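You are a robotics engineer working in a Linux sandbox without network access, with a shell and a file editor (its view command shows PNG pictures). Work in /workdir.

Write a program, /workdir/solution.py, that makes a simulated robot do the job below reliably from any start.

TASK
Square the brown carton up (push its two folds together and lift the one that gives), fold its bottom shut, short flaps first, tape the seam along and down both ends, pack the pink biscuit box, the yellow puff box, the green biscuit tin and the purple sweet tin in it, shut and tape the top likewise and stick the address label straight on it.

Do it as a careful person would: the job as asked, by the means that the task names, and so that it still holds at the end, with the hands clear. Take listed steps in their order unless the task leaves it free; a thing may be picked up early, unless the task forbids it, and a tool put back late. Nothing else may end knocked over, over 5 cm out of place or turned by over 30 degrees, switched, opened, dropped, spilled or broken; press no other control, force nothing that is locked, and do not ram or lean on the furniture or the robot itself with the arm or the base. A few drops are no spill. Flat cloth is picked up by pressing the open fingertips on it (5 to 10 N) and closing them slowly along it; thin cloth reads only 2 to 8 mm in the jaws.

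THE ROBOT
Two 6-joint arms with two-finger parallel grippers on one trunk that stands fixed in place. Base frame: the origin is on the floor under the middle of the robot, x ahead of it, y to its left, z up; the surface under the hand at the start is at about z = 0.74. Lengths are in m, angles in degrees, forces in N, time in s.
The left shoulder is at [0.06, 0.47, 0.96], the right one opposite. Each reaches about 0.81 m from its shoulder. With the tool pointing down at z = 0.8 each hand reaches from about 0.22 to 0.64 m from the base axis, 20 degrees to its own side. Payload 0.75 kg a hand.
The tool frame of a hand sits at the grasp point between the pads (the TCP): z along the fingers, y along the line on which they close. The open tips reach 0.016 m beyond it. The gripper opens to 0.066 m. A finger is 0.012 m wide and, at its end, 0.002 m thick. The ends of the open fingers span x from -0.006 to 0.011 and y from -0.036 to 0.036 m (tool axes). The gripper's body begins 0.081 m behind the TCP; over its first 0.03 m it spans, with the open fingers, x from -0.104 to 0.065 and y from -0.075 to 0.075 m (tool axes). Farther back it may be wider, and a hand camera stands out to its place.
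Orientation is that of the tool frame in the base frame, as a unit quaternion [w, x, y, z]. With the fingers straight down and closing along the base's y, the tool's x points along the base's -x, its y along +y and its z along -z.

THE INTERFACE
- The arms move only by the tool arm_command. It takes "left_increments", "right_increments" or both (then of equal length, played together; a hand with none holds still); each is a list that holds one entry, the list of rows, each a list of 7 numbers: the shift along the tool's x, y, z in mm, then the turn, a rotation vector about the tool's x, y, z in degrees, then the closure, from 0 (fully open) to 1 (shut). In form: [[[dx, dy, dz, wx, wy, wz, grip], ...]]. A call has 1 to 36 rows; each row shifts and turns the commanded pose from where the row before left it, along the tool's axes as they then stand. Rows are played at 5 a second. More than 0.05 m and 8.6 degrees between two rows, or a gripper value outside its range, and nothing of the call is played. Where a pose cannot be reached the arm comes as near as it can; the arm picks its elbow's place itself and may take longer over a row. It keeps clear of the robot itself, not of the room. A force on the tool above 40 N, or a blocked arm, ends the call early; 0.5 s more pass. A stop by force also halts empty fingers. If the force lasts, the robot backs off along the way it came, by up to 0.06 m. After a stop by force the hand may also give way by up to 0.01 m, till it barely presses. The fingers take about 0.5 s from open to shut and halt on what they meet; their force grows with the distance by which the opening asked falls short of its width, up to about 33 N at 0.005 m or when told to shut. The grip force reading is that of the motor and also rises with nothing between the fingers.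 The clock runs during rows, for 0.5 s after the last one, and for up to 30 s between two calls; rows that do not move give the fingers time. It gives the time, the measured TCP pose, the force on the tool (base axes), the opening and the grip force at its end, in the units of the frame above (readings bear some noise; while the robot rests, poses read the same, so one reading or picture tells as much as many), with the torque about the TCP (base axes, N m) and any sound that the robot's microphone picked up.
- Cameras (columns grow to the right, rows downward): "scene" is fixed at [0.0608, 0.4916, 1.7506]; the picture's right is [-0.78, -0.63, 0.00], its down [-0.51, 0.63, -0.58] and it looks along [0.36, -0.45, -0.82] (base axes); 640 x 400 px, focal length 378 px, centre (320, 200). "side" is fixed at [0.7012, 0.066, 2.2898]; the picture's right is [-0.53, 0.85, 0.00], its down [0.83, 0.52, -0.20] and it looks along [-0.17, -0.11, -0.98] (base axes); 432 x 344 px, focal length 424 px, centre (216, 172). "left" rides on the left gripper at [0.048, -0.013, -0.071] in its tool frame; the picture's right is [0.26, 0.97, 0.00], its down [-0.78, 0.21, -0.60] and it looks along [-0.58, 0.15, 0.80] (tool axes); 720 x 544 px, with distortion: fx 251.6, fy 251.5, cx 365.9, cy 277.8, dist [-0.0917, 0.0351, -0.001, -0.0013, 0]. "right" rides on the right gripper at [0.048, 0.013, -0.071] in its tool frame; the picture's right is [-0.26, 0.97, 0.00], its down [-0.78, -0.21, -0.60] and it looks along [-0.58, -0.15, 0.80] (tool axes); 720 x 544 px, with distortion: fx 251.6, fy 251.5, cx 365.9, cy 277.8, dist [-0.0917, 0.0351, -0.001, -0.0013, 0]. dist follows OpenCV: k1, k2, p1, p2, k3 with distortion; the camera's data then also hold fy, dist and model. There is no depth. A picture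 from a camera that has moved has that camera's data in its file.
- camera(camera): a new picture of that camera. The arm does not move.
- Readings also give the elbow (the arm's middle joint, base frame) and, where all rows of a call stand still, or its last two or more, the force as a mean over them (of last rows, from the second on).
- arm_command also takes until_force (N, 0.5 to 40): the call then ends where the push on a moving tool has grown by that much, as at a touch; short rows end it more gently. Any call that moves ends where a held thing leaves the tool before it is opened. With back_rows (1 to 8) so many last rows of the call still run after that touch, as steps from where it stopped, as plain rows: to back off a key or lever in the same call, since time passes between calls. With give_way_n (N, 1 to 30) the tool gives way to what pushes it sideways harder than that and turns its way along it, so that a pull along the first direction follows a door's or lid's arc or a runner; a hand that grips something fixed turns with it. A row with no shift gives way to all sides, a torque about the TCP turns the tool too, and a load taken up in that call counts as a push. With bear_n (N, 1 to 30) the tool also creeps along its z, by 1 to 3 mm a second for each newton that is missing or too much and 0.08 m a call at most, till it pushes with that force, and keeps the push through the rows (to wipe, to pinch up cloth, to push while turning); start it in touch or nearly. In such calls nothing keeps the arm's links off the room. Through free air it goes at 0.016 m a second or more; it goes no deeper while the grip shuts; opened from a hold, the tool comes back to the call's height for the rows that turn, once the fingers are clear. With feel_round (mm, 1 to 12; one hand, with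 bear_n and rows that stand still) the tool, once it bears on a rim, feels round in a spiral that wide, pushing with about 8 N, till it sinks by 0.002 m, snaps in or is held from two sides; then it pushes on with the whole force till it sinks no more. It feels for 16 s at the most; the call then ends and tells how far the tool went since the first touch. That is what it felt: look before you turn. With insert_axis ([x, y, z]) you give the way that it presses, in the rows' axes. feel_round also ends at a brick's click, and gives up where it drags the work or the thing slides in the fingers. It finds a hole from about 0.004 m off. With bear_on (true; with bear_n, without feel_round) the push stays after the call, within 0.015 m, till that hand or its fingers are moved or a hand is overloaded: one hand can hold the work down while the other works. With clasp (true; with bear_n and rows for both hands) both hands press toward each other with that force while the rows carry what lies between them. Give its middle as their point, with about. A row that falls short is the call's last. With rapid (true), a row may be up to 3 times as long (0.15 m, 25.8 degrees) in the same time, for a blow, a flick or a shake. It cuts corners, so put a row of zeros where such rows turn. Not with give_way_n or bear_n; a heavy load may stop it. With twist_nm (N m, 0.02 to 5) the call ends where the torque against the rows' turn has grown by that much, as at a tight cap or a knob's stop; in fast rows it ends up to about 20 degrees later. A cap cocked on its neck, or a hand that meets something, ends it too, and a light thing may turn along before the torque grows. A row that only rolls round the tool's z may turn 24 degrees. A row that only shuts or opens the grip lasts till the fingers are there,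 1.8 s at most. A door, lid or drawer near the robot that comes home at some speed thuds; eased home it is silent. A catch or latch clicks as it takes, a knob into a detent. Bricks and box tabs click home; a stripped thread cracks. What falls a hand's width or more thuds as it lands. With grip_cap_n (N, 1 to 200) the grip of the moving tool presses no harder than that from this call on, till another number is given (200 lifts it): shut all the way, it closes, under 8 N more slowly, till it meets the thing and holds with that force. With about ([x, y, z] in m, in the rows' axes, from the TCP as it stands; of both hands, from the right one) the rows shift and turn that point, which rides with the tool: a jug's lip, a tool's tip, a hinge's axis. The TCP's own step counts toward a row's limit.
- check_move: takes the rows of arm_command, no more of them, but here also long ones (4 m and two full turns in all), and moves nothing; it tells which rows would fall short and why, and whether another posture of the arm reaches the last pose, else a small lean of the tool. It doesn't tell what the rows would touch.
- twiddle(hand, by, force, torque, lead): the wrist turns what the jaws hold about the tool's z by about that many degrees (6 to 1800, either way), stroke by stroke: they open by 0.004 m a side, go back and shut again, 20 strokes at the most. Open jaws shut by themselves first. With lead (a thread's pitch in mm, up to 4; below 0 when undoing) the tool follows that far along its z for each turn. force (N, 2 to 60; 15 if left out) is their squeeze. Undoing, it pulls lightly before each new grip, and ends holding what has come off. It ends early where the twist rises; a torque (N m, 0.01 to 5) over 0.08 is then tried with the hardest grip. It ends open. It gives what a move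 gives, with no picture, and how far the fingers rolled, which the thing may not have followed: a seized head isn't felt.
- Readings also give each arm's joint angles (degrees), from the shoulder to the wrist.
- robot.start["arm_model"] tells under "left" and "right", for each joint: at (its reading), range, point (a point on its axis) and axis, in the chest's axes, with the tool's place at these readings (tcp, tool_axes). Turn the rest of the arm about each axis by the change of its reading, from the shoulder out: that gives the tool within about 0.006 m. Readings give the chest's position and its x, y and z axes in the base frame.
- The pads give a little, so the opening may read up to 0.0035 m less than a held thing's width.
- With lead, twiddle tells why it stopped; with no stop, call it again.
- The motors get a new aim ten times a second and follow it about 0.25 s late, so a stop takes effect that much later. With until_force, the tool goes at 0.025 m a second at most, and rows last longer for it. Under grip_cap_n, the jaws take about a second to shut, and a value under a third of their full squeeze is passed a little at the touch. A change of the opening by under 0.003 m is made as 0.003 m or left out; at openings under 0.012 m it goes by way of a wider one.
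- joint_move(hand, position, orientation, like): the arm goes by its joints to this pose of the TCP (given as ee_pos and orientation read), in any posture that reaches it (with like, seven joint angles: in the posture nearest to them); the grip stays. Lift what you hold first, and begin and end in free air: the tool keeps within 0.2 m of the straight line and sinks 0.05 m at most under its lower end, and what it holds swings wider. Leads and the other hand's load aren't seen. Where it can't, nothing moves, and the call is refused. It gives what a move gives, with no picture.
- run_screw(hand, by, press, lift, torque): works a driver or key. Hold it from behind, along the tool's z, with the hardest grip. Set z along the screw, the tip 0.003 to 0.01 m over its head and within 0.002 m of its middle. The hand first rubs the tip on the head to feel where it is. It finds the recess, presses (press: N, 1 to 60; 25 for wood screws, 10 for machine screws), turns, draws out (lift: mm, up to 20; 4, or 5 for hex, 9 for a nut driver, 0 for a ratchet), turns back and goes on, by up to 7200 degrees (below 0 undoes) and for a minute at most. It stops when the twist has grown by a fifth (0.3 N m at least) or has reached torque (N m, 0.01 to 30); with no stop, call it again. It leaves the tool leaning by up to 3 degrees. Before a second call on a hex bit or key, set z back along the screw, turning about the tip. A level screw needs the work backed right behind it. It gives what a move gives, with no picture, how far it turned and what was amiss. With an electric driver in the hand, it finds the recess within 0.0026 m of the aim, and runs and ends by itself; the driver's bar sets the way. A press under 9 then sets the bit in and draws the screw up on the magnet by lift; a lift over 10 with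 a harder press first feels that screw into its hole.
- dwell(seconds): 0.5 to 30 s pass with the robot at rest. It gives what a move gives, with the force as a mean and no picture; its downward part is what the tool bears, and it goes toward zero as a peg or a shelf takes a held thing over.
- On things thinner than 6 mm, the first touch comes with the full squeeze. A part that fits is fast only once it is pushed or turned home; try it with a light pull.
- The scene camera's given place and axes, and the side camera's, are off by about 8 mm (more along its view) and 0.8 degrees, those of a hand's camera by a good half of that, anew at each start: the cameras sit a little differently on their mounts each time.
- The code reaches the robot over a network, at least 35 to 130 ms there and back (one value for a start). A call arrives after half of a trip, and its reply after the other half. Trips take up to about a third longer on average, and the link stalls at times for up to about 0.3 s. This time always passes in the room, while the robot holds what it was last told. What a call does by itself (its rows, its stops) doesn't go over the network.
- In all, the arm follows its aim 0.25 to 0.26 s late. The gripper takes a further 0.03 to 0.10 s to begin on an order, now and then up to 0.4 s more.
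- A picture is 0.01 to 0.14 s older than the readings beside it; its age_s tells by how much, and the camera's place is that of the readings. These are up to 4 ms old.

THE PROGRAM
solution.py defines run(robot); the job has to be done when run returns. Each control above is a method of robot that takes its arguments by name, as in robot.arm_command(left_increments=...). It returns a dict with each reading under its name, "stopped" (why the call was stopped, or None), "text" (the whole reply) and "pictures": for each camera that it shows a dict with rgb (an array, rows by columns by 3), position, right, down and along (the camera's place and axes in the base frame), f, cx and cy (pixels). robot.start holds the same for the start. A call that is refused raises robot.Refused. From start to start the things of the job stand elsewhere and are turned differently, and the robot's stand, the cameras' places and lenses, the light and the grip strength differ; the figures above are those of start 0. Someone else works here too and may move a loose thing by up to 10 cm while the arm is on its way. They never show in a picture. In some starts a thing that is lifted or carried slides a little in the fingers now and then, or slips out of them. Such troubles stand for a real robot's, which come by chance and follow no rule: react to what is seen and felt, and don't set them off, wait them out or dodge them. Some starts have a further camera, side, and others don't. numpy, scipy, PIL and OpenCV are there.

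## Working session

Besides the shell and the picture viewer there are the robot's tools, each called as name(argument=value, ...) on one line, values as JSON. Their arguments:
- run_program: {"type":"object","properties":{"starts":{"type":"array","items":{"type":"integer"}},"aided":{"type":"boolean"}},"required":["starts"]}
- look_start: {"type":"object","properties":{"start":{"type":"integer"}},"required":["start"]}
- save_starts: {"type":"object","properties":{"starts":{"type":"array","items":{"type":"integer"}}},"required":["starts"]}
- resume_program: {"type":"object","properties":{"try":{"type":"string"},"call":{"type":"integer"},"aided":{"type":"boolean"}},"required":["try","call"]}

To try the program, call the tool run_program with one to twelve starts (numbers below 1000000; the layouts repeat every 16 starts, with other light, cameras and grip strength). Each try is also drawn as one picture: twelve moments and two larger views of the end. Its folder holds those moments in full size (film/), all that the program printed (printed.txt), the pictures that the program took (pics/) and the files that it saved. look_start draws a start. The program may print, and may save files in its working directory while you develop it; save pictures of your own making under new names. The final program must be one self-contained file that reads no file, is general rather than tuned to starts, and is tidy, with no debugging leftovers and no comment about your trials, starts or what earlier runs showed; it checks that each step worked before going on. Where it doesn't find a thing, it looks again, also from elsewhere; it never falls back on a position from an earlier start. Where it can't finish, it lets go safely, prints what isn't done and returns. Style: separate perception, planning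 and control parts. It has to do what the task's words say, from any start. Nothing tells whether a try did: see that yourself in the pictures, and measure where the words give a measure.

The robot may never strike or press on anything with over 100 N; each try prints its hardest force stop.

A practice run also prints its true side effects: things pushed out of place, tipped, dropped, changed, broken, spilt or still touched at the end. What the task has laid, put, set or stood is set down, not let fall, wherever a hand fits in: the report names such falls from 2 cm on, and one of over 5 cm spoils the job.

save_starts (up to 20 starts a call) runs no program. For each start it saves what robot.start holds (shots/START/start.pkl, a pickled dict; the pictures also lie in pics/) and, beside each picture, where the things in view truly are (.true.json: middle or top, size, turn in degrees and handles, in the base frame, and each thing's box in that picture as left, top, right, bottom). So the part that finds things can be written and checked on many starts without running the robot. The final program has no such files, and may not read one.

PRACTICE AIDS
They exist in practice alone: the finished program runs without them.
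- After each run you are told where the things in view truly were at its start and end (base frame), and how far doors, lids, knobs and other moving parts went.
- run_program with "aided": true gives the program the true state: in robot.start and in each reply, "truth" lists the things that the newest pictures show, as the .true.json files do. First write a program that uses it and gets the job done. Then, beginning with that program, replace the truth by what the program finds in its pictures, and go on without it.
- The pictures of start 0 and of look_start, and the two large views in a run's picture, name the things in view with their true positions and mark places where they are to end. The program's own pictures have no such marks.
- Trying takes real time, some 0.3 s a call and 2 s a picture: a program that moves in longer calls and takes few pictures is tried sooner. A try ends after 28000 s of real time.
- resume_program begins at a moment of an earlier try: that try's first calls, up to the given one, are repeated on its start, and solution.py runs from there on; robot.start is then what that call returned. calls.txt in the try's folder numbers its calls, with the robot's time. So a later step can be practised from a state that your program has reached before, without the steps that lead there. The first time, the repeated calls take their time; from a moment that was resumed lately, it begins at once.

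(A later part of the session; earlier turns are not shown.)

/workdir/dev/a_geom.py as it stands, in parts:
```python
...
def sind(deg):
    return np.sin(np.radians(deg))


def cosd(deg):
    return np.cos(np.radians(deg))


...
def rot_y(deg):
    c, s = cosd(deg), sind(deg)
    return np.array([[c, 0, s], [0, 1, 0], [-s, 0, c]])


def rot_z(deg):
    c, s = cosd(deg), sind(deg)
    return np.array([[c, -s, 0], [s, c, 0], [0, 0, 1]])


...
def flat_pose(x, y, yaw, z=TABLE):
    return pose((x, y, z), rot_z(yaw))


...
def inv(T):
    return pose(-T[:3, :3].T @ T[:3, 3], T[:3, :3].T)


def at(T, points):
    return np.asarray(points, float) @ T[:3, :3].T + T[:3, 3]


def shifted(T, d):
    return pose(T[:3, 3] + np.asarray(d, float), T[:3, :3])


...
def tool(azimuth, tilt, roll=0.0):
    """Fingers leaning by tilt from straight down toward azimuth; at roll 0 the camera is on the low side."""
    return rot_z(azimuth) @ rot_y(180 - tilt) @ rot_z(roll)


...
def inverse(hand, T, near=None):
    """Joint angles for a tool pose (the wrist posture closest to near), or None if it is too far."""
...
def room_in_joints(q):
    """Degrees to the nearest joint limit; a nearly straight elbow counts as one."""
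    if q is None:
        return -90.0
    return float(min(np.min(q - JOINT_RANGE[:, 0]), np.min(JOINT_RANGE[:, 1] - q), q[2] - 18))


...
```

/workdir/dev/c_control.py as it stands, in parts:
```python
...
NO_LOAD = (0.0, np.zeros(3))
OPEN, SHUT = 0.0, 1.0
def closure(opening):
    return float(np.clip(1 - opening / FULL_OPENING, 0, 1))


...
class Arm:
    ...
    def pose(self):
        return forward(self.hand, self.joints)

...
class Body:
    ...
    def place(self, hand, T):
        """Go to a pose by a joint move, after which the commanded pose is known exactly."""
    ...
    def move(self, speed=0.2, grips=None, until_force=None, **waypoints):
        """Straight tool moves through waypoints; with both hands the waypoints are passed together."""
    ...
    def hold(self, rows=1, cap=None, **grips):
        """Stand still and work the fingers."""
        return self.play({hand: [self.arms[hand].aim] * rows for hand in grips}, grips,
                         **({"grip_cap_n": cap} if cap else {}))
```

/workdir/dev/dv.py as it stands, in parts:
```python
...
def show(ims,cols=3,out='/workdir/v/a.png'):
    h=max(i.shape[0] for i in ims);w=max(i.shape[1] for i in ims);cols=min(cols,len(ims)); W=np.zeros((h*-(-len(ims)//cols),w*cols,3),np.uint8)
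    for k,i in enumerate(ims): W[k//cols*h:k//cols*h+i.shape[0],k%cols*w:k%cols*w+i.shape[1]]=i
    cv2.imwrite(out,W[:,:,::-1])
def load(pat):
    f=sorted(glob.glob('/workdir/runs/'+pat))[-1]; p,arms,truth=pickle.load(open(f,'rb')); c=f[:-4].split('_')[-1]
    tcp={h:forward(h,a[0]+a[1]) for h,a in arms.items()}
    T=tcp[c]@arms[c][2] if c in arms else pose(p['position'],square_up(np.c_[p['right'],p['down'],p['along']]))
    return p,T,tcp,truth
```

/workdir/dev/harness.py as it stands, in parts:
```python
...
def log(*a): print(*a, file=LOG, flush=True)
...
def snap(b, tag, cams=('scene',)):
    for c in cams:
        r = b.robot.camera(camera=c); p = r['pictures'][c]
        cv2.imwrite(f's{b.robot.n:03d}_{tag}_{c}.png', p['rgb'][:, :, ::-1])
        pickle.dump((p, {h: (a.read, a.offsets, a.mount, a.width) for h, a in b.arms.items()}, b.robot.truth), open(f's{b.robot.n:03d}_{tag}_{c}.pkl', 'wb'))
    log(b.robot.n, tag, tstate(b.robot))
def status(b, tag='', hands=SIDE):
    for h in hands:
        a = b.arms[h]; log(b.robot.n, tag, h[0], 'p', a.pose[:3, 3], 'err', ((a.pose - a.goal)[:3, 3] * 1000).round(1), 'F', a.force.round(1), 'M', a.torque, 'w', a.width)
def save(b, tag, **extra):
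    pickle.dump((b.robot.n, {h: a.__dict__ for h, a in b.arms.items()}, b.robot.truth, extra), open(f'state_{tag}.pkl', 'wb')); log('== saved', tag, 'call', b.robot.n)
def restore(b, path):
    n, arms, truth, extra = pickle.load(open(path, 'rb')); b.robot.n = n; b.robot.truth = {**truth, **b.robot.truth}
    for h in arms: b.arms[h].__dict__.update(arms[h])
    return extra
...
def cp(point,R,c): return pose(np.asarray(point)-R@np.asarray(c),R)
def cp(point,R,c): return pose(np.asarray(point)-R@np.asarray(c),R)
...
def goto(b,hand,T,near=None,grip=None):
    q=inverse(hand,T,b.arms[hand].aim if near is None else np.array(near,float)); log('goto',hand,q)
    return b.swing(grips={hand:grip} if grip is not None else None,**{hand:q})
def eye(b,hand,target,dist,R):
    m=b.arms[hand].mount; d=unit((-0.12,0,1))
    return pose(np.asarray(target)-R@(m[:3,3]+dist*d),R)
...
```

resume_program(try="021_start2", call=2, aided=true)

```text
start 2: the program ran to its end; ended at 17 s after 11 calls; force stops 0; side effects: post gun is still touched; picture: runs/022_start2/film.png
truly, at the start (base frame, m): brown carton middle [0.45, 0.045, 0.742], turned -90.0 degrees; pink biscuit box middle [0.372, 0.39, 0.766], turned -90.0 degrees; brown carton inside top [0.407, 0.045, 0.818], turned -90.0 degrees; yellow puff box middle [0.468, 0.39, 0.766], turned -90.0 degrees; green biscuit tin middle [0.372, 0.282, 0.766], turned -90.0 degrees; purple sweet tin middle [0.468, 0.282, 0.766], turned -90.0 degrees; address label middle [0.654, -0.345, 0.815], turned -90.0 degrees; order board middle [0.42, 0.345, 0.744], turned -90.0 degrees; brown carton back bottom flap middle [0.363, -0.105, 0.751], turned to 0.0 degrees (shut 90.0, open 0.0); brown carton front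 bottom flap middle [0.363, 0.045, 0.742], turned to 0.0 degrees (shut 90.0, open 0.0); brown carton left bottom flap middle [0.367, 0.08, 0.748], turned to 0.0 degrees (shut 90.0, open 0.0); brown carton right bottom flap middle [0.367, -0.14, 0.744], turned to -0.0 degrees (shut 90.0, open 0.0); brown carton back wall middle [0.45, -0.105, 0.751], turned to 178.0 degrees (shut 90.0, open 0.0); brown carton left wall middle [0.45, 0.08, 0.748], turned to 2.0 degrees (shut 90.0, open 0.0); brown carton right wall middle [0.45, -0.14, 0.744], turned to 2.0 degrees (shut 90.0, open 0.0); brown carton back top flap middle [0.536, -0.105, 0.751], turned to 0.0 degrees (shut 90.0, open 0.0)
truly, at the end (base frame, m): brown carton middle [0.45, 0.045, 0.742], turned -90.0 degrees; pink biscuit box middle [0.372, 0.39, 0.766], turned -90.0 degrees; brown carton inside top [0.407, 0.045, 0.818], turned -90.0 degrees; yellow puff box middle [0.468, 0.39, 0.766], turned -90.0 degrees; green biscuit tin middle [0.372, 0.282, 0.766], turned -90.0 degrees; purple sweet tin middle [0.468, 0.282, 0.766], turned -90.0 degrees; address label middle [0.654, -0.345, 0.815], turned -90.0 degrees; blue tape gun middle [0.359, -0.061, 0.878], turned 71.0 degrees; brown carton back bottom flap middle [0.363, -0.105, 0.751], turned to 0.0 degrees (shut 90.0, open 0.0); brown carton right bottom flap middle [0.367, -0.14, 0.744], turned to -0.0 degrees (shut 90.0, open 0.0); brown carton back wall middle [0.45, -0.105, 0.751], turned to 178.0 degrees (shut 90.0, open 0.0); brown carton right wall middle [0.45, -0.14, 0.744], turned to 2.0 degrees (shut 90.0, open 0.0); brown carton front bottom flap middle [0.363, 0.045, 0.742], turned to 0.0 degrees (shut 90.0, open 0.0); brown carton back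 top flap middle [0.536, -0.105, 0.751], turned to 0.0 degrees (shut 90.0, open 0.0); brown carton right top flap middle [0.532, -0.14, 0.744], turned to -0.0 degrees (shut 90.0, open 0.0); brown carton left bottom flap middle [0.367, 0.08, 0.748], turned to 0.0 degrees (shut 90.0, open 0.0)
truly, parts that move: brown carton back bottom flap turns from 90 (shut) to 0 (open) degrees: 0 at the start, 0 to 0 on the way, 0 at the end; brown carton front bottom flap turns from 90 (shut) to 0 (open) degrees: 0 at the start, 0 to 0 on the way, 0 at the end; brown carton left bottom flap turns from 90 (shut) to 0 (open) degrees: 0 at the start, 0 to 0 on the way, 0 at the end; brown carton right bottom flap turns from 90 (shut) to 0 (open) degrees: -0 at the start, -0 to -0 on the way, -0 at the end; brown carton back wall turns from 90 (shut) to 0 (open) degrees: 178 at the start, 178 to 178 on the way, 178 at the end; brown carton left wall turns from 90 (shut) to 0 (open) degrees: 2 at the start, 2 to 2 on the way, 2 at the end; brown carton right wall turns from 90 (shut) to 0 (open) degrees: 2 at the start, 2 to 2 on the way, 2 at the end; brown carton back top flap turns from 90 (shut) to 0 (open) degrees: 0 at the start, 0 to 0 on the way, 0 at the end
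EXC
```

```bash
cd /workdir; dev/last | grep -v carton | cut -c1-250; python3 dev/mont.py runs/022*/s*right.png runs/022*/s*left.png -c 3 -g 0.6 -r -s 0.8
```

```text
022_start2/
goto right [ 11.757  12.455 115.618  -0.     51.927   1.757]
4 at r p [ 0.413 -0.396  0.765] err [1.3 0.5 0.2] F [2.  0.8 2. ] M [-0.03  0.09  0.  ] w 0.0449
6 shut r p [ 0.413 -0.397  0.765] err [ 1.  -0.1 -0.4] F [0.8 0.1 3.2] M [-0.12 -0.41 -0.03] w 0.0218
[[-1.    -0.002 -0.    -0.051]
 [-0.002  1.    -0.004  0.018]
 [ 0.    -0.004 -1.    -0.004]
 [ 0.     0.     0.     1.   ]]
7 slid r p [ 0.371 -0.402  0.77 ] err [-0.7 -0.5 -2.5] F [ 4.6  1.4 -6.9] M [-0.15  0.32  0.01] w 0.0218
9 up r p [ 0.37  -0.4    0.882] err [-1.5 -3.2 -3.4] F [ 0.6 -0.1 -7.9] M [-0.1   0.18 -0.05] w 0.0218
{'name': 'blue tape gun', 'centre': [0.418, -0.372, 0.866], 'size': [0.307, 0.125, 0.058], 'yaw': 10.0, 'tilt': 20, 'foot_top_z': [0.786, 0.947], 'handles': [[0.335, -0.405, 0.898]], 'at': 13.8} model [ 0.418 -0.373  0.885]
== saved up call 11
goto right [ 49.978  25.905  85.197  -0.208  68.814 -20.045]
[0.444 0.053 0.9  ]
goto left None
Traceback (most recent call last):
  File "solution.py", line 456, in run
    try: experiment(b)
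         ~~~~~~~~~~^^^
  File "solution.py", line 488, in experiment
    goto(b,'left',eye(b,'left',n,d,Rl)); b.hold(1,left=0); snap(b,f'n{k}',['left']); log(b.robot.truth['blue tape gun'], 'model',(R.pose@H)[:3,3])
    ~~~~^^^^^^^^^^^^^^^^^^^^^^^^^^^^^^^
  File "solution.py", line 468, in goto
    return b.swing(grips={hand:grip} if grip is not None else None,**{hand:q})
           ~~~~~~~^^^^^^^^^^^^^^^^^^^^^^^^^^^^^^^^^^^^^^^^^^^^^^^^^^^^^^^^^^^^
  File "solution.py", line 390, in swing
    ends = {hand: inverse(hand, T) if T.ndim == 2 else T for hand, T in targets.items()}
                                      ^^^^^^
AttributeError: 'NoneType' object has no attribute 'ndim'
Traceback (most recent call last):
  File "/workdir/dev/mont.py", line 21, in <module>
    a=a.parse_args(); mont(a.files,a.o,a.c,a.s,a.r,tuple(map(int,a.crop.split(','))) if a.crop else None,a.g)
                      ~~~~^^^^^^^^^^^^^^^^^^^^^^^^^^^^^^^^^^^^^^^^^^^^^^^^^^^^^^^^^^^^^^^^^^^^^^^^^^^^^^^^^^^
  File "/workdir/dev/mont.py", line 6, in mont
    im=Image.open(f).convert('RGB')
       ~~~~~~~~~~^^^
FileNotFoundError: [Errno 2] No such file or directory: 'runs/022*/s*left.png'
```

View /workdir/v/a.png

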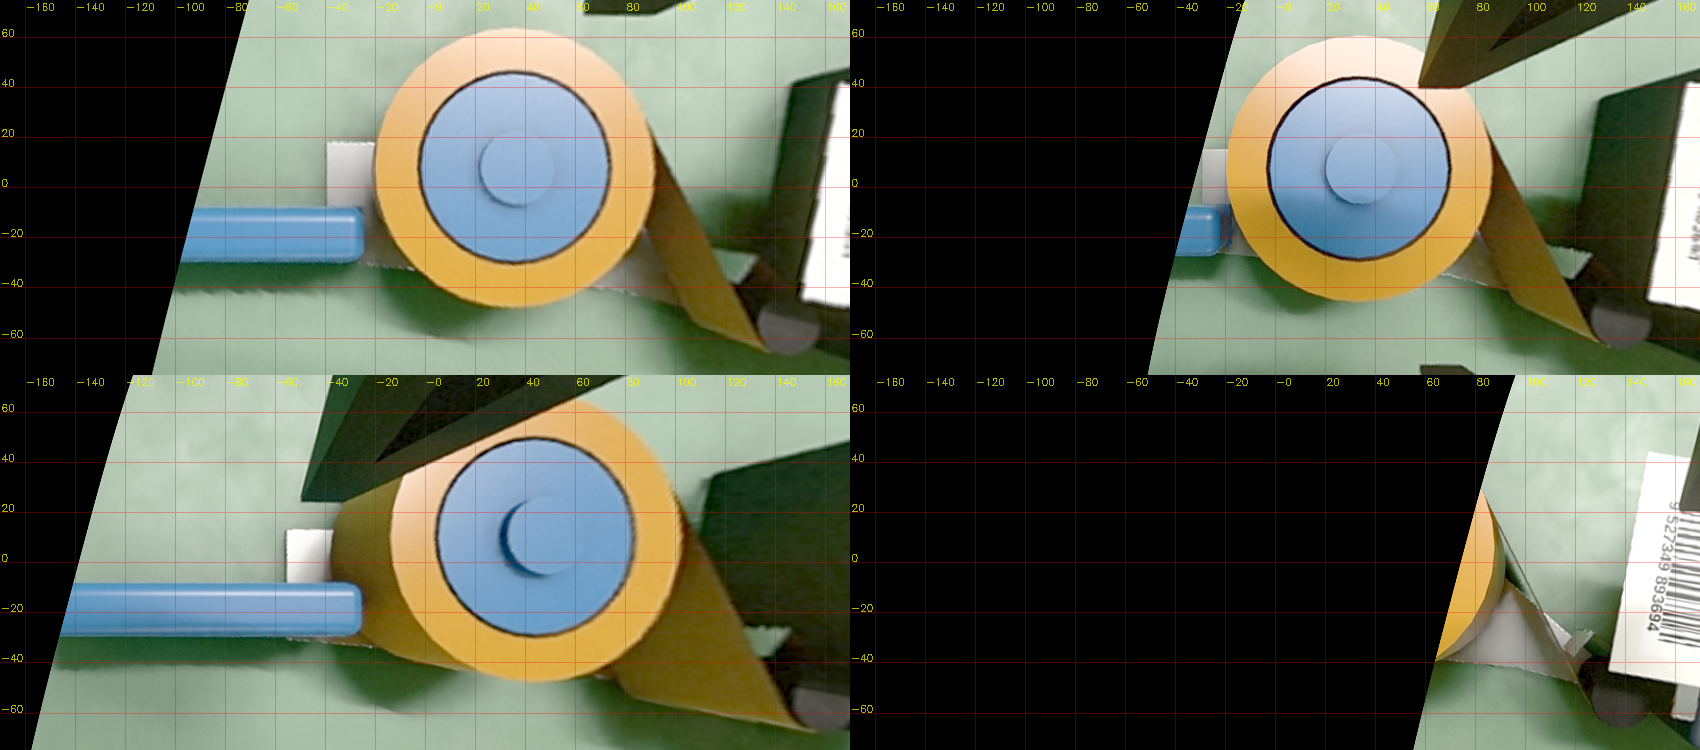

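```bash
cd /workdir/dev; cat > e3.py <<'E'
def experiment(b):
    restore(b,'../022_start2/state_up.pkl'); L,R=b.arms['left'],b.arms['right']; H=restore(b,'../022_start2/state_up.pkl')['H']
    Gs=flat_pose(0.36,-0.06,70,0.90); goto(b,'right',Gs@inv(H)); b.hold(2,right=SHUT); n=at(Gs,(0.135,-0.04,-0.06))
    for k,(t,d,Rl) in enumerate([(n,0.17,tool(-60,20)),(n,0.16,tool(-110,60,0)),(n,0.16,tool(-70,60,0)),(at(Gs,(0,0,0)),0.24,tool(-20,75,0))]):
        T=eye(b,'left',t,d,Rl); q=inverse('left',T); log(T[:3,3],q)
        if room_in_joints(q)<0: continue
        goto(b,'left',T); b.hold(1,left=0); snap(b,f'n{k}',['left']); log(b.robot.truth['blue tape gun'], 'model',(R.pose@H)[:3,3])
    snap(b,'r',['right','scene'])
E
./mk e3.py
```

```text
(no output)
```

resume_program(try="022_start2", call=11, aided=true)

```text
start 2: the program ran to its end; ended at 32 s after 16 calls; force stops 0; side effects: post gun is still touched; picture: runs/023_start2/film.png
truly, at the start (base frame, m): brown carton middle [0.45, 0.045, 0.742], turned -90.0 degrees; pink biscuit box middle [0.372, 0.39, 0.766], turned -90.0 degrees; brown carton inside top [0.407, 0.045, 0.818], turned -90.0 degrees; yellow puff box middle [0.468, 0.39, 0.766], turned -90.0 degrees; green biscuit tin middle [0.372, 0.282, 0.766], turned -90.0 degrees; purple sweet tin middle [0.468, 0.282, 0.766], turned -90.0 degrees; address label middle [0.654, -0.345, 0.815], turned -90.0 degrees; order board middle [0.42, 0.345, 0.744], turned -90.0 degrees; brown carton back bottom flap middle [0.363, -0.105, 0.751], turned to 0.0 degrees (shut 90.0, open 0.0); brown carton front bottom flap middle [0.363, 0.045, 0.742], turned to 0.0 degrees (shut 90.0, open 0.0); brown carton left bottom flap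 middle [0.367, 0.08, 0.748], turned to 0.0 degrees (shut 90.0, open 0.0); brown carton right bottom flap middle [0.367, -0.14, 0.744], turned to -0.0 degrees (shut 90.0, open 0.0); brown carton back wall middle [0.45, -0.105, 0.751], turned to 178.0 degrees (shut 90.0, open 0.0); brown carton left wall middle [0.45, 0.08, 0.748], turned to 2.0 degrees (shut 90.0, open 0.0); brown carton right wall middle [0.45, -0.14, 0.744], turned to 2.0 degrees (shut 90.0, open 0.0); brown carton back top flap middle [0.536, -0.105, 0.751], turned to 0.0 degrees (shut 90.0, open 0.0)
truly, at the end (base frame, m): pink biscuit box middle [0.372, 0.39, 0.766], turned -90.0 degrees; brown carton inside top [0.407, 0.045, 0.818], turned -90.0 degrees; yellow puff box middle [0.468, 0.39, 0.766], turned -90.0 degrees; green biscuit tin middle [0.372, 0.282, 0.766], turned -90.0 degrees; purple sweet tin middle [0.468, 0.282, 0.766], turned -90.0 degrees; address label middle [0.654, -0.345, 0.815], turned -90.0 degrees; blue tape gun middle [0.362, -0.062, 0.877], turned 70.0 degrees; brown carton back bottom flap middle [0.363, -0.105, 0.751], turned to 0.0 degrees (shut 90.0, open 0.0); brown carton right bottom flap middle [0.367, -0.14, 0.744], turned to -0.0 degrees (shut 90.0, open 0.0); brown carton back wall middle [0.45, -0.105, 0.751], turned to 178.0 degrees (shut 90.0, open 0.0); brown carton right wall middle [0.45, -0.14, 0.744], turned to 2.0 degrees (shut 90.0, open 0.0); brown carton front bottom flap middle [0.363, 0.045, 0.742], turned to 0.0 degrees (shut 90.0, open 0.0); brown carton back top flap middle [0.536, -0.105, 0.751], turned to 0.0 degrees (shut 90.0, open 0.0); brown carton right top flap middle [0.532, -0.14, 0.744], turned to -0.0 degrees (shut 90.0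, open 0.0); brown carton left bottom flap middle [0.367, 0.08, 0.748], turned to 0.0 degrees (shut 90.0, open 0.0); brown carton left wall middle [0.45, 0.08, 0.748], turned to 2.0 degrees (shut 90.0, open 0.0)
truly, parts that move: brown carton back bottom flap turns from 90 (shut) to 0 (open) degrees: 0 at the start, 0 to 0 on the way, 0 at the end; brown carton front bottom flap turns from 90 (shut) to 0 (open) degrees: 0 at the start, 0 to 0 on the way, 0 at the end; brown carton left bottom flap turns from 90 (shut) to 0 (open) degrees: 0 at the start, 0 to 0 on the way, 0 at the end; brown carton right bottom flap turns from 90 (shut) to 0 (open) degrees: -0 at the start, -0 to -0 on the way, -0 at the end; brown carton back wall turns from 90 (shut) to 0 (open) degrees: 178 at the start, 178 to 178 on the way, 178 at the end; brown carton left wall turns from 90 (shut) to 0 (open) degrees: 2 at the start, 2 to 2 on the way, 2 at the end; brown carton right wall turns from 90 (shut) to 0 (open) degrees: 2 at the start, 2 to 2 on the way, 2 at the end; brown carton back top flap turns from 90 (shut) to 0 (open) degrees: 0 at the start, 0 to 0 on the way, 0 at the end
```

```bash
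cd /workdir; dev/last | grep -v carton | cut -c1-220; python3 dev/mont.py runs/023*/s*.png -c 3 -g 0.6 -r -s 0.8
```

```text
023_start2/
goto right [ 49.978  25.905  85.197  -0.208  68.814 -20.045]
[0.446 0.067 0.941] [ 44.267  29.184  73.007   6.234  58.653 -18.079]
goto left [ 44.267  29.184  73.007   6.234  58.653 -18.079]
{'name': 'blue tape gun', 'centre': [0.36, -0.061, 0.878], 'size': [0.307, 0.125, 0.058], 'yaw': 70.0, 'tilt': 21, 'foot_top_z': [0.796, 0.96], 'handles': [[0.347, -0.149, 0.911]], 'at': 20.9} model [ 0.359 -0.06   0.897
[0.475 0.11  0.907] [  22.552   42.087   74.819   63.656   74.891 -112.667]
goto left [  22.552   42.087   74.819   63.656   74.891 -112.667]
{'name': 'blue tape gun', 'centre': [0.36, -0.061, 0.878], 'size': [0.307, 0.125, 0.058], 'yaw': 70.0, 'tilt': 21, 'foot_top_z': [0.796, 0.96], 'handles': [[0.347, -0.149, 0.911]], 'at': 24.7} model [ 0.36  -0.06   0.897
[0.431 0.117 0.907] [  31.437   19.521  116.545  104.612   33.911 -129.173]
goto left [  31.437   19.521  116.545  104.612   33.911 -129.173]
{'name': 'blue tape gun', 'centre': [0.36, -0.061, 0.878], 'size': [0.307, 0.125, 0.058], 'yaw': 70.0, 'tilt': 21, 'foot_top_z': [0.795, 0.96], 'handles': [[0.348, -0.149, 0.911]], 'at': 27.6} model [ 0.36  -0.06   0.897
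[0.214 0.003 0.959] [ 93.906  24.034 107.447 -88.979  68.158 129.151]
goto left [ 93.906  24.034 107.447  91.021 -68.158 -50.849]
{'name': 'blue tape gun', 'centre': [0.362, -0.062, 0.877], 'size': [0.307, 0.125, 0.058], 'yaw': 70.0, 'tilt': 21, 'foot_top_z': [0.794, 0.96], 'handles': [[0.349, -0.15, 0.911]], 'at': 31.8} model [ 0.362 -0.061  0.897
```

View /workdir/v/a.png

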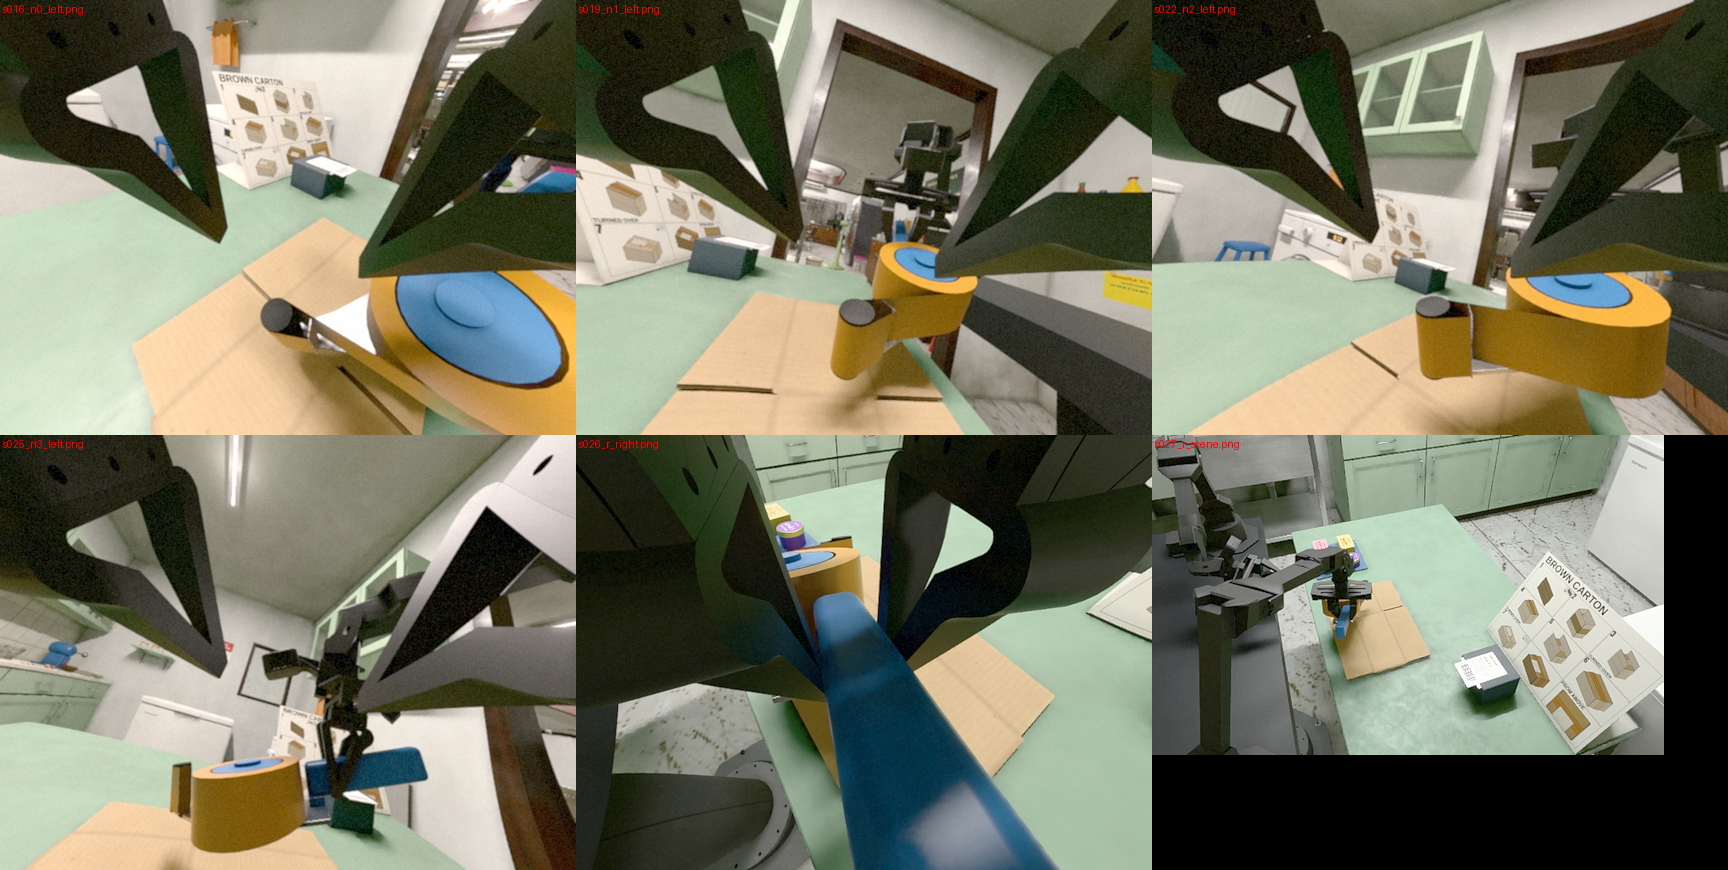

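```bash
cd /workdir; python3 - <<'E'
exec(open('/workdir/dev/dv.py').read())
ims=[]
def z(k,box,s):
    p,T,tcp,truth=load(f'023*/s{k}*.pkl'); im=p['rgb'][::-1,::-1][box[1]:box[3],box[0]:box[2]]
    im=cv2.resize(im,None,fx=s,fy=s,interpolation=cv2.INTER_CUBIC); return (255*(im/255.)**0.5).astype(np.uint8)
ims=[z('016',(310,350,490,480),4),z('019',(290,350,470,480),4),z('022',(310,355,490,485),4),z('025',(300,290,570,485),2.66)]
show(ims,2)
E
```

```text
(no output)
```

View /workdir/v/a.png

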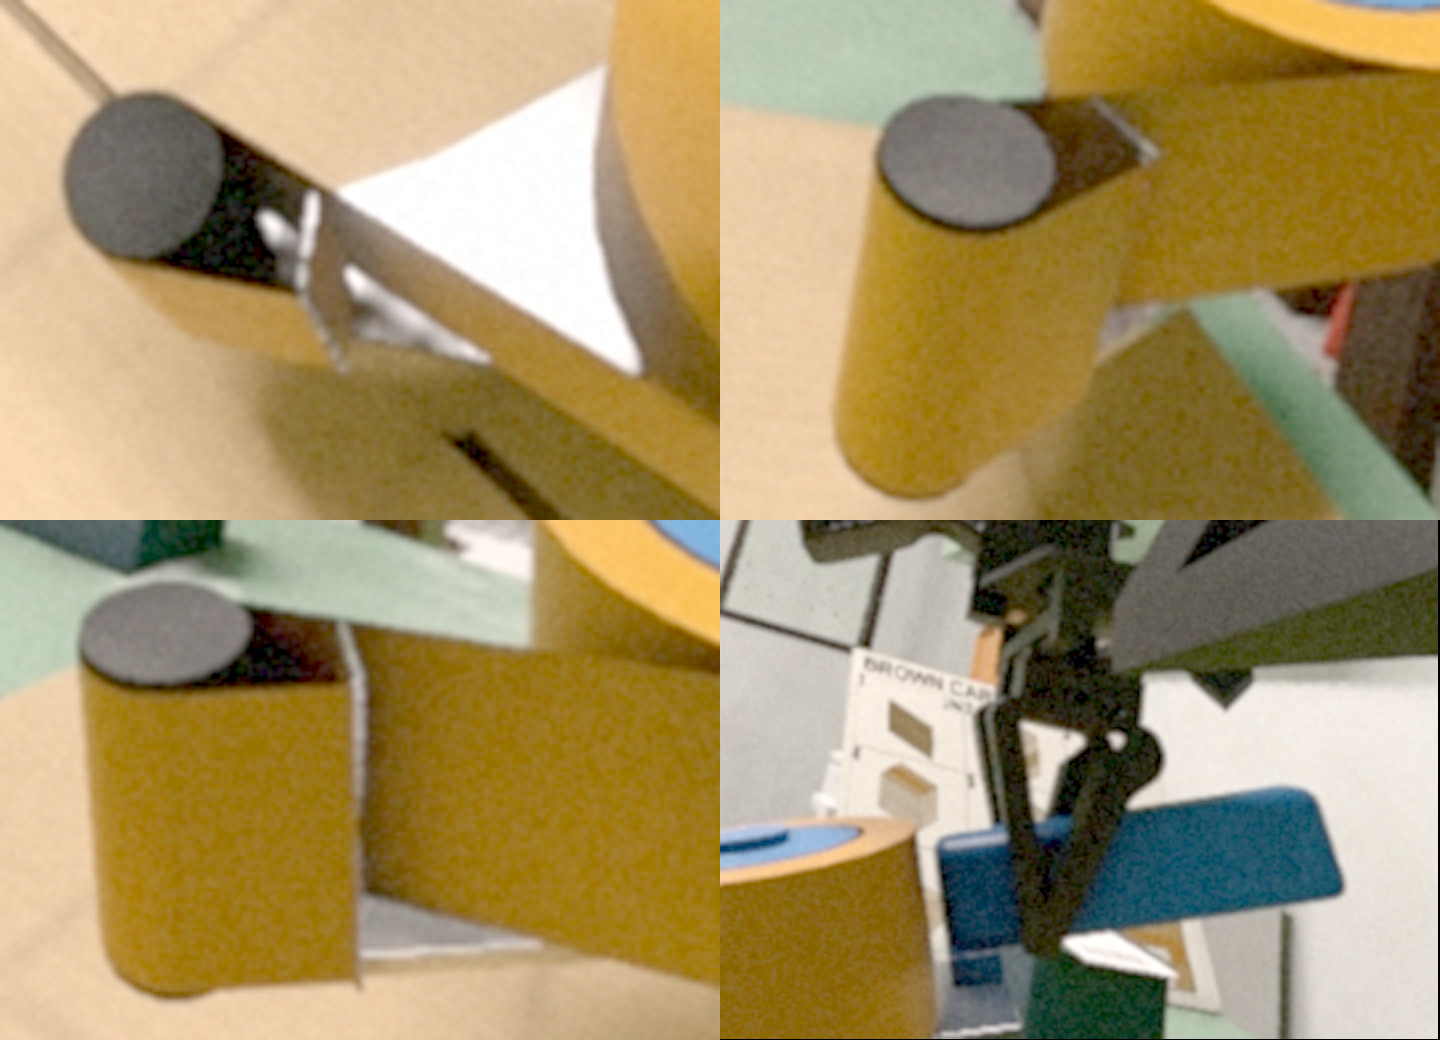

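```bash
cd /workdir/dev; cat >> harness.py <<'E'
def gun_true(b):
    t=b.robot.truth['blue tape gun']; return pose(t['centre'],rot_z(t['yaw']))
E
cat > e3.py <<'E'
def experiment(b):
    restore(b,'../021_start2/state_begin.pkl'); L,R=b.arms['left'],b.arms['right']
    G=flat_pose(0.46,-0.37,10,0.769)
    for k,(x,z,tilt,roll) in enumerate([(-0.032,-0.0215,26,0),(-0.040,-0.0215,0,0),(-0.034,-0.022,34,180),(-0.032,-0.014,26,0)]):
        T=G@cp((x,-0.018,z),tool(0,tilt,roll),(0,0,0.016)); R.load=NO_LOAD
        goto(b,'right',shifted(T,(-0.01,0,0.11)),grip=closure(0.04)); b.move(0.08,right=[shifted(T,(-0.005,0,0.02)),T]); status(b,'at',['right'])
        b.hold(5,right=SHUT); H=inv(R.pose)@G
        if k==0: T=shifted(T,(-0.04,0,0)); b.move(0.05,right=T)
        R.load=(0.42,at(H,(0.02,0,0)))
        b.move(0.05,right=shifted(T,(0,0,0.09))); b.hold(10,right=SHUT); status(b,'up',['right']); snap(b,'up',['scene']); log('GUN',k,b.robot.truth['blue tape gun']['tilt'],gun_true(b)[:3,3], 'model',(R.pose@H)[:3,3]); save(b,f'up{k}',H=H)
        b.move(0.05,right=shifted(T,(0,0,0.02))); R.load=NO_LOAD; b.move(0.03,right=T); b.hold(3,right=closure(0.04)); b.move(0.1,right=shifted(T,(-0.01,0,0.11))); snap(b,'down',['right']); G=gun_true(b); log(b.robot.truth['blue tape gun'])
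E
./mk e3.py
```

```text
(no output)
```

resume_program(try="021_start2", call=2, aided=true)

```text
start 2: the program ran to its end; ended at 83 s after 45 calls; force stops 0; side effects: none; picture: runs/024_start2/film.png
truly, at the start (base frame, m): brown carton middle [0.45, 0.045, 0.742], turned -90.0 degrees; pink biscuit box middle [0.372, 0.39, 0.766], turned -90.0 degrees; brown carton inside top [0.407, 0.045, 0.818], turned -90.0 degrees; yellow puff box middle [0.468, 0.39, 0.766], turned -90.0 degrees; green biscuit tin middle [0.372, 0.282, 0.766], turned -90.0 degrees; purple sweet tin middle [0.468, 0.282, 0.766], turned -90.0 degrees; address label middle [0.654, -0.345, 0.815], turned -90.0 degrees; order board middle [0.42, 0.345, 0.744], turned -90.0 degrees; brown carton back bottom flap middle [0.363, -0.105, 0.751], turned to 0.0 degrees (shut 90.0, open 0.0); brown carton front bottom flap middle [0.363, 0.045, 0.742], turned to 0.0 degrees (shut 90.0, open 0.0); brown carton left bottom flap middle [0.367, 0.08, 0.748], turned to 0.0 degrees (shut 90.0, open 0.0); brown carton right bottom flap middle [0.367, -0.14, 0.744], turned to -0.0 degrees (shut 90.0, open 0.0); brown carton back wall middle [0.45, -0.105, 0.751], turned to 178.0 degrees (shut 90.0, open 0.0); brown carton left wall middle [0.45, 0.08, 0.748], turned to 2.0 degrees (shut 90.0, open 0.0); brown carton right wall middle [0.45, -0.14, 0.744], turned to 2.0 degrees (shut 90.0, open 0.0); brown carton back top flap middle [0.536, -0.105, 0.751], turned to 0.0 degrees (shut 90.0, open 0.0)
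truly, at the end (base frame, m): brown carton middle [0.45, 0.045, 0.742], turned -90.0 degrees; pink biscuit box middle [0.372, 0.39, 0.766], turned -90.0 degrees; brown carton inside top [0.407, 0.045, 0.818], turned -90.0 degrees; yellow puff box middle [0.468, 0.39, 0.766], turned -90.0 degrees; green biscuit tin middle [0.372, 0.282, 0.766], turned -90.0 degrees; purple sweet tin middle [0.468, 0.282, 0.766], turned -90.0 degrees; address label middle [0.654, -0.345, 0.815], turned -90.0 degrees; blue tape gun middle [0.418, -0.363, 0.769], turned 11.0 degrees; order board middle [0.42, 0.345, 0.744], turned -90.0 degrees; brown carton right bottom flap middle [0.367, -0.14, 0.744], turned to -0.0 degrees (shut 90.0, open 0.0); brown carton right wall middle [0.45, -0.14, 0.744], turned to 2.0 degrees (shut 90.0, open 0.0); brown carton left bottom flap middle [0.367, 0.08, 0.748], turned to 0.0 degrees (shut 90.0, open 0.0); brown carton back bottom flap middle [0.363, -0.105, 0.751], turned to 0.0 degrees (shut 90.0, open 0.0); brown carton back wall middle [0.45, -0.105, 0.751], turned to 178.0 degrees (shut 90.0, open 0.0); brown carton left wall middle [0.45, 0.08, 0.748], turned to 2.0 degrees (shut 90.0, open 0.0); label feeder middle [0.68, -0.345, 0.777], turned -90.0 degrees
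truly, parts that move: brown carton back bottom flap turns from 90 (shut) to 0 (open) degrees: 0 at the start, 0 to 0 on the way, 0 at the end; brown carton front bottom flap turns from 90 (shut) to 0 (open) degrees: 0 at the start, 0 to 0 on the way, 0 at the end; brown carton left bottom flap turns from 90 (shut) to 0 (open) degrees: 0 at the start, 0 to 0 on the way, 0 at the end; brown carton right bottom flap turns from 90 (shut) to 0 (open) degrees: -0 at the start, -0 to -0 on the way, -0 at the end; brown carton back wall turns from 90 (shut) to 0 (open) degrees: 178 at the start, 178 to 178 on the way, 178 at the end; brown carton left wall turns from 90 (shut) to 0 (open) degrees: 2 at the start, 2 to 2 on the way, 2 at the end; brown carton right wall turns from 90 (shut) to 0 (open) degrees: 2 at the start, 2 to 2 on the way, 2 at the end; brown carton back top flap turns from 90 (shut) to 0 (open) degrees: 0 at the start, 0 to 0 on the way, 0 at the end
```

```bash
cd /workdir; dev/last | grep -v carton | cut -c1-150
```

```text
024_start2/
goto right [ 12.659  -0.127 134.152  -3.403  20.032   5.588]
   ! 4 7.7 right hand out of reach, approached as far as the arm can: row 8 (row 8: the arm can't take that pose from this posture; short by 0.006 m a
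4 at r p [ 0.414 -0.394  0.762] err [-11.    0.6   0.4] F [-2.3 -0.4  2. ] M [ 0.04 -0.05 -0.04] w 0.0399
8 up r p [ 0.383 -0.393  0.856] err [-1.7  1.2  3.7] F [ 0.5  0.  -8.3] M [-0.11  0.2  -0.02] w 0.0215
GUN 0 9 [ 0.431 -0.364  0.855] model [ 0.428 -0.368  0.865]
== saved up0 call 9
{'name': 'blue tape gun', 'centre': [0.419, -0.364, 0.769], 'size': [0.307, 0.125, 0.058], 'yaw': 11.0, 'tilt': 0, 'foot_top_z': [0.74, 0.798], 'handl
goto right [ 14.45    4.612 122.426  -0.     52.962   3.45 ]
16 at r p [ 0.381 -0.388  0.77 ] err [-2.3  1.3  6.5] F [-3.6 -0.6  1.5] M [-0.05  0.11  0.04] w 0.0396
19 up r p [ 0.381 -0.389  0.857] err [-1.7  0.6  3.8] F [ 0.3  0.4 -7.9] M [-0.14  0.12  0.02] w 0.0218
GUN 1 1 [ 0.417 -0.363  0.856] model [ 0.417 -0.365  0.857]
== saved up1 call 20
{'name': 'blue tape gun', 'centre': [0.418, -0.363, 0.769], 'size': [0.307, 0.125, 0.058], 'yaw': 11.0, 'tilt': 0, 'foot_top_z': [0.74, 0.798], 'handl
goto right [  16.686   -8.49   148.397  -27.101    6.985 -148.353]
   ! 27 49.1 right hand out of reach, approached as far as the arm can: row 5 (row 5: joint 6 at its end (1 is at the shoulder); short by 0.007 m and 
27 at r p [ 0.365 -0.391  0.811] err [-14.6  -2.5  50.5] F [1.3 0.6 2.6] M [ 0.    0.14 -0.05] w 0.0396
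   ! 29 53.0 right hand out of reach, approached as far as the arm can: row 8 (row 8: joint 6 at its end (1 is at the shoulder); short by 0.01 m and 1
30 up r p [ 0.365 -0.391  0.88 ] err [-14.8  -1.8  29.8] F [-0.   0.2 -3.6] M [-0.02 -0.1  -0.01] w 0.0
GUN 2 0 [ 0.418 -0.363  0.769] model [ 0.419 -0.362  0.84 ]
== saved up2 call 31
   ! 32 57.2 right hand out of reach, approached as far as the arm can: row 5 (row 5: the arm can't take that pose from this posture; short by 0.008 m
   ! 33 58.2 right hand out of reach, approached as far as the arm can: row 2 (row 2: the arm can't take that pose from this posture; short by 0.004 m
{'name': 'blue tape gun', 'centre': [0.418, -0.363, 0.769], 'size': [0.307, 0.125, 0.058], 'yaw': 11.0, 'tilt': 0, 'foot_top_z': [0.74, 0.798], 'handl
goto right [ 16.011  -7.865 141.298  -6.199  20.765  10.305]
38 at r p [ 0.361 -0.396  0.839] err [-22.4  -8.3  70. ] F [ 1.  -1.   1.4] M [ 0.01  0.08 -0.02] w 0.0399
41 up r p [ 0.376 -0.395  0.933] err [-7.2 -6.6 73.7] F [ 0.3 -0.2 -3.2] M [ 0.03 -0.07  0.03] w 0.0
GUN 3 0 [ 0.418 -0.363  0.769] model [ 0.438 -0.36   0.867]
== saved up3 call 42
{'name': 'blue tape gun', 'centre': [0.418, -0.363, 0.769], 'size': [0.307, 0.125, 0.058], 'yaw': 11.0, 'tilt': 0, 'foot_top_z': [0.74, 0.798], 'handl
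```

```bash
cd /workdir/dev; cat >> harness.py <<'E'
ROLLER=pose((0.140,-0.051,0.001),np.c_[(-cosd(55),-sind(55),0),(0,0,1),(cosd(145),sind(145),0)])
def gun_at(H,p,travel,pitch=0): return pose(p,rot_z(travel)@rot_y(pitch))@inv(H@ROLLER)
E
cat > e3.py <<'E'
def experiment(b):
    H=restore(b,'../024_start2/state_up1.pkl')['H']; L,R=b.arms['left'],b.arms['right']
    b.place('right',shifted(R.pose,(0,0,0.1)))
    y=-0.10; z=0.752+0.012
    goto(b,'right',gun_at(H,(0.55,y,0.86),180)); b.hold(2,right=SHUT); status(b,'upright',['right'])
    Tl=cp((0.47,0.06,0.750),tool(-90,20),(0,0,0.016))
    goto(b,'left',shifted(Tl,(0,0,0.06))); b.move(0.06,left=Tl); L.push=np.array([0,0,-12.]); b.hold(2,left=0)
    snap(b,'above',['left','right']); log(b.robot.truth['blue tape gun'],'model',(R.pose@H)[:3,3]); save(b,'above',H=H)
    def rep(tag):
        status(b,tag,['right']); snap(b,tag,['left']); log('  gun-model',((gun_true(b)-R.pose@H)[:3,3]*1000).round(1),'roller',(R.pose@H@ROLLER)[:3,3])
    b.move(0.05,right=gun_at(H,(0.55,y,z+0.004),180)); rep('near')
    R.push=np.array([0,0,-4.]); b.move(0.02,right=gun_at(H,(0.55,y,z),180)); rep('touch')
    for x in (0.53,0.48,0.42):
        b.move(0.04,right=gun_at(H,(x,y,z),180)); rep(f'x{x*100:.0f}')
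    save(b,'laid',H=H); R.push=np.zeros(3)
    b.move(0.04,right=gun_at(H,(0.39,y,z+0.015),180)); rep('lift')
    for p in (-30,-60,-80):
        b.move(0.04,right=gun_at(H,(0.38,y,z+0.012),180,p)); rep(f'p{-p}')
    b.move(0.04,right=gun_at(H,(0.34,y,z+0.02),180,-85)); rep('pull')
    log(b.robot.truth.keys())
E
./mk e3.py
```

```text
(no output)
```

resume_program(try="024_start2", call=20, aided=true)

```text
start 2: the program ran to its end; ended at 67 s after 28 calls; force stops 0; side effects: post carton left is still touched; post carton left top is still touched; post gun is still touched; picture: runs/025_start2/film.png
truly, at the start (base frame, m): brown carton middle [0.45, 0.045, 0.742], turned -90.0 degrees; pink biscuit box middle [0.372, 0.39, 0.766], turned -90.0 degrees; brown carton inside top [0.407, 0.045, 0.818], turned -90.0 degrees; yellow puff box middle [0.468, 0.39, 0.766], turned -90.0 degrees; green biscuit tin middle [0.372, 0.282, 0.766], turned -90.0 degrees; purple sweet tin middle [0.468, 0.282, 0.766], turned -90.0 degrees; address label middle [0.654, -0.345, 0.815], turned -90.0 degrees; order board middle [0.42, 0.345, 0.744], turned -90.0 degrees; brown carton back bottom flap middle [0.363, -0.105, 0.751], turned to 0.0 degrees (shut 90.0, open 0.0); brown carton front bottom flap middle [0.363, 0.045, 0.742], turned to 0.0 degrees (shut 90.0, open 0.0); brown carton left bottom flap middle [0.367, 0.08, 0.748], turned to 0.0 degrees (shut 90.0, open 0.0); brown carton right bottom flap middle [0.367, -0.14, 0.744], turned to -0.0 degrees (shut 90.0, open 0.0); brown carton back wall middle [0.45, -0.105, 0.751], turned to 178.0 degrees (shut 90.0, open 0.0); brown carton left wall middle [0.45, 0.08, 0.748], turned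 to 2.0 degrees (shut 90.0, open 0.0); brown carton right wall middle [0.45, -0.14, 0.744], turned to 2.0 degrees (shut 90.0, open 0.0); brown carton back top flap middle [0.536, -0.105, 0.751], turned to 0.0 degrees (shut 90.0, open 0.0)
truly, at the end (base frame, m): pink biscuit box middle [0.372, 0.39, 0.766], turned -90.0 degrees; brown carton inside top [0.407, 0.045, 0.818], turned -90.0 degrees; yellow puff box middle [0.468, 0.39, 0.766], turned -90.0 degrees; green biscuit tin middle [0.372, 0.282, 0.766], turned -90.0 degrees; purple sweet tin middle [0.468, 0.282, 0.766], turned -90.0 degrees; address label middle [0.654, -0.345, 0.815], turned -90.0 degrees; brown carton left wall middle [0.45, 0.08, 0.748], turned to 2.0 degrees (shut 90.0, open 0.0); blue tape gun middle [0.484, -0.098, 0.838], turned 179.0 degrees; brown carton left top flap middle [0.532, 0.08, 0.748], turned to 0.3 degrees (shut 90.0, open 0.0); brown carton front top flap middle [0.536, 0.045, 0.742], turned to 0.0 degrees (shut 90.0, open 0.0); brown carton left bottom flap middle [0.367, 0.08, 0.748], turned to 0.0 degrees (shut 90.0, open 0.0); brown carton front bottom flap middle [0.363, 0.045, 0.742], turned to 0.0 degrees (shut 90.0, open 0.0); brown carton back top flap middle [0.536, -0.105, 0.751], turned to 0.5 degrees (shut 90.0, open 0.0); brown carton back wall middle [0.45, -0.105, 0.751], turned to 178.0 degrees (shut 90.0, open 0.0); brown carton right wall middle [0.45, -0.14, 0.744], turned to 2.0 degrees (shut 90.0, open 0.0); brown carton back bottom flap middle [0.363, -0.105, 0.751], turned to 0.0 degrees (shut 90.0, open 0.0)
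truly, parts that move: brown carton back bottom flap turns from 90 (shut) to 0 (open) degrees: 0 at the start, 0 to 0 on the way, 0 at the end; brown carton front bottom flap turns from 90 (shut) to 0 (open) degrees: 0 at the start, 0 to 0 on the way, 0 at the end; brown carton left bottom flap turns from 90 (shut) to 0 (open) degrees: 0 at the start, 0 to 0 on the way, 0 at the end; brown carton right bottom flap turns from 90 (shut) to 0 (open) degrees: -0 at the start, -0 to -0 on the way, -0 at the end; brown carton back wall turns from 90 (shut) to 0 (open) degrees: 178 at the start, 178 to 178 on the way, 178 at the end; brown carton left wall turns from 90 (shut) to 0 (open) degrees: 2 at the start, 2 to 2 on the way, 2 at the end; brown carton right wall turns from 90 (shut) to 0 (open) degrees: 2 at the start, 2 to 2 on the way, 2 at the end; brown carton back top flap turns from 90 (shut) to 0 (open) degrees: 0 at the start, 0 to 0.5 on the way, 0.5 at the end
```

```bash
cd /workdir; dev/last | grep -v ' carton \[' | cut -c1-200;  python3 dev/mont.py runs/025*/s*left.png -c 4 -g 0.7 -r -s 0.6
```

```text
025_start2/
goto right [ 22.477  28.921  94.879 103.469  71.047  18.865]
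23 upright r p [ 0.473 -0.1    1.023] err [-1.9 -0.8 -4.2] F [-5.1 -2.2 -2.6] M [-0.12  0.18 -0.03] w 0.0218
goto left [ 39.345  44.846  68.195  18.735  55.436 -59.789]
{'name': 'blue tape gun', 'centre': [0.508, -0.095, 1.003], 'size': [0.307, 0.125, 0.058], 'yaw': 2.0, 'tilt': 90, 'foot_top_z': [0.84, 1.166], 'handles': [[0.443, -0.098, 1.072]], 'at': 45.7} model [
== saved above call 28
29 near r p [ 0.473 -0.1    0.935] err [-1.6 -1.  -0.6] F [-1.1 -0.2 -3. ] M [-0.14  0.21  0.  ] w 0.0218
  gun-model [-1.2  3.9  3.6] roller [ 0.544 -0.101  0.765]
31 touch r p [ 0.473 -0.1    0.929] err [-2.2 -1.  -2. ] F [-4.3 -2.2  1.3] M [-0.17 -0.03  0.02] w 0.0218
  gun-model [-1.2  3.8  3.2] roller [ 0.547 -0.101  0.762]
33 x53 r p [ 0.455 -0.1    0.929] err [ 0.2 -0.7 -2.1] F [ 5.1  1.6 -6.2] M [-0.06 -0.03  0.06] w 0.0218
  gun-model [-0.7  3.6  4.1] roller [ 0.53  -0.101  0.762]
35 x48 r p [ 0.406 -0.1    0.929] err [ 1.4 -0.5 -1.8] F [ 5.   3.  -5.7] M [-0.09 -0.05  0.03] w 0.0218
  gun-model [-1.   2.6  3.6] roller [ 0.482 -0.101  0.763]
37 x42 r p [ 0.345 -0.099  0.93 ] err [-0.1 -0.3 -1.2] F [ 4.6  2.3 -6.7] M [-0.1   0.03 -0.03] w 0.0218
  gun-model [-1.3  2.3  3.4] roller [ 0.419 -0.101  0.762]
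== saved laid call 38
39 lift r p [ 0.314 -0.099  0.944] err [-1.3 -0.1 -1.7] F [ 3.6  2.5 -8. ] M [0.06 0.24 0.06] w 0.0218
  gun-model [-0.7  2.   3.6] roller [ 0.385 -0.1    0.776]
41 p30 r p [ 0.395 -0.1    0.955] err [-3.3 -0.6 -3. ] F [-3.6 -2.9 -3.1] M [0.08 0.11 0.04] w 0.0218
  gun-model [0.2 2.6 3.3] roller [ 0.374 -0.101  0.773]
43 p60 r p [ 0.484 -0.101  0.922] err [-3.8 -1.9 -2.1] F [-5.3 -2.2 -2.2] M [ 0.09 -0.03  0.03] w 0.0218
  gun-model [1.6 3.8 3.8] roller [ 0.376 -0.102  0.774]
45 p80 r p [ 0.528 -0.099  0.876] err [-3.3  0.6 -2.6] F [-5.7 -1.8 -0.8] M [-0.06 -0.07 -0.12] w 0.0218
  gun-model [2.1 4.4 2.8] roller [ 0.377 -0.1    0.773]
47 pull r p [ 0.502 -0.102  0.874] err [ 1.8 -3.1  0.4] F [ 7.4  2.9 -6.2] M [-0.15 -0.21  0.03] w 0.0218
  gun-model [1.7 3.8 3. ] roller [ 0.343 -0.103  0.782]
dict_keys(['brown carton', 'pink biscuit box', 'brown carton inside', 'yellow puff box', 'green biscuit tin', 'purple sweet tin', 'address label', 'order board', 'brown carton back bottom flap', 'brow
```

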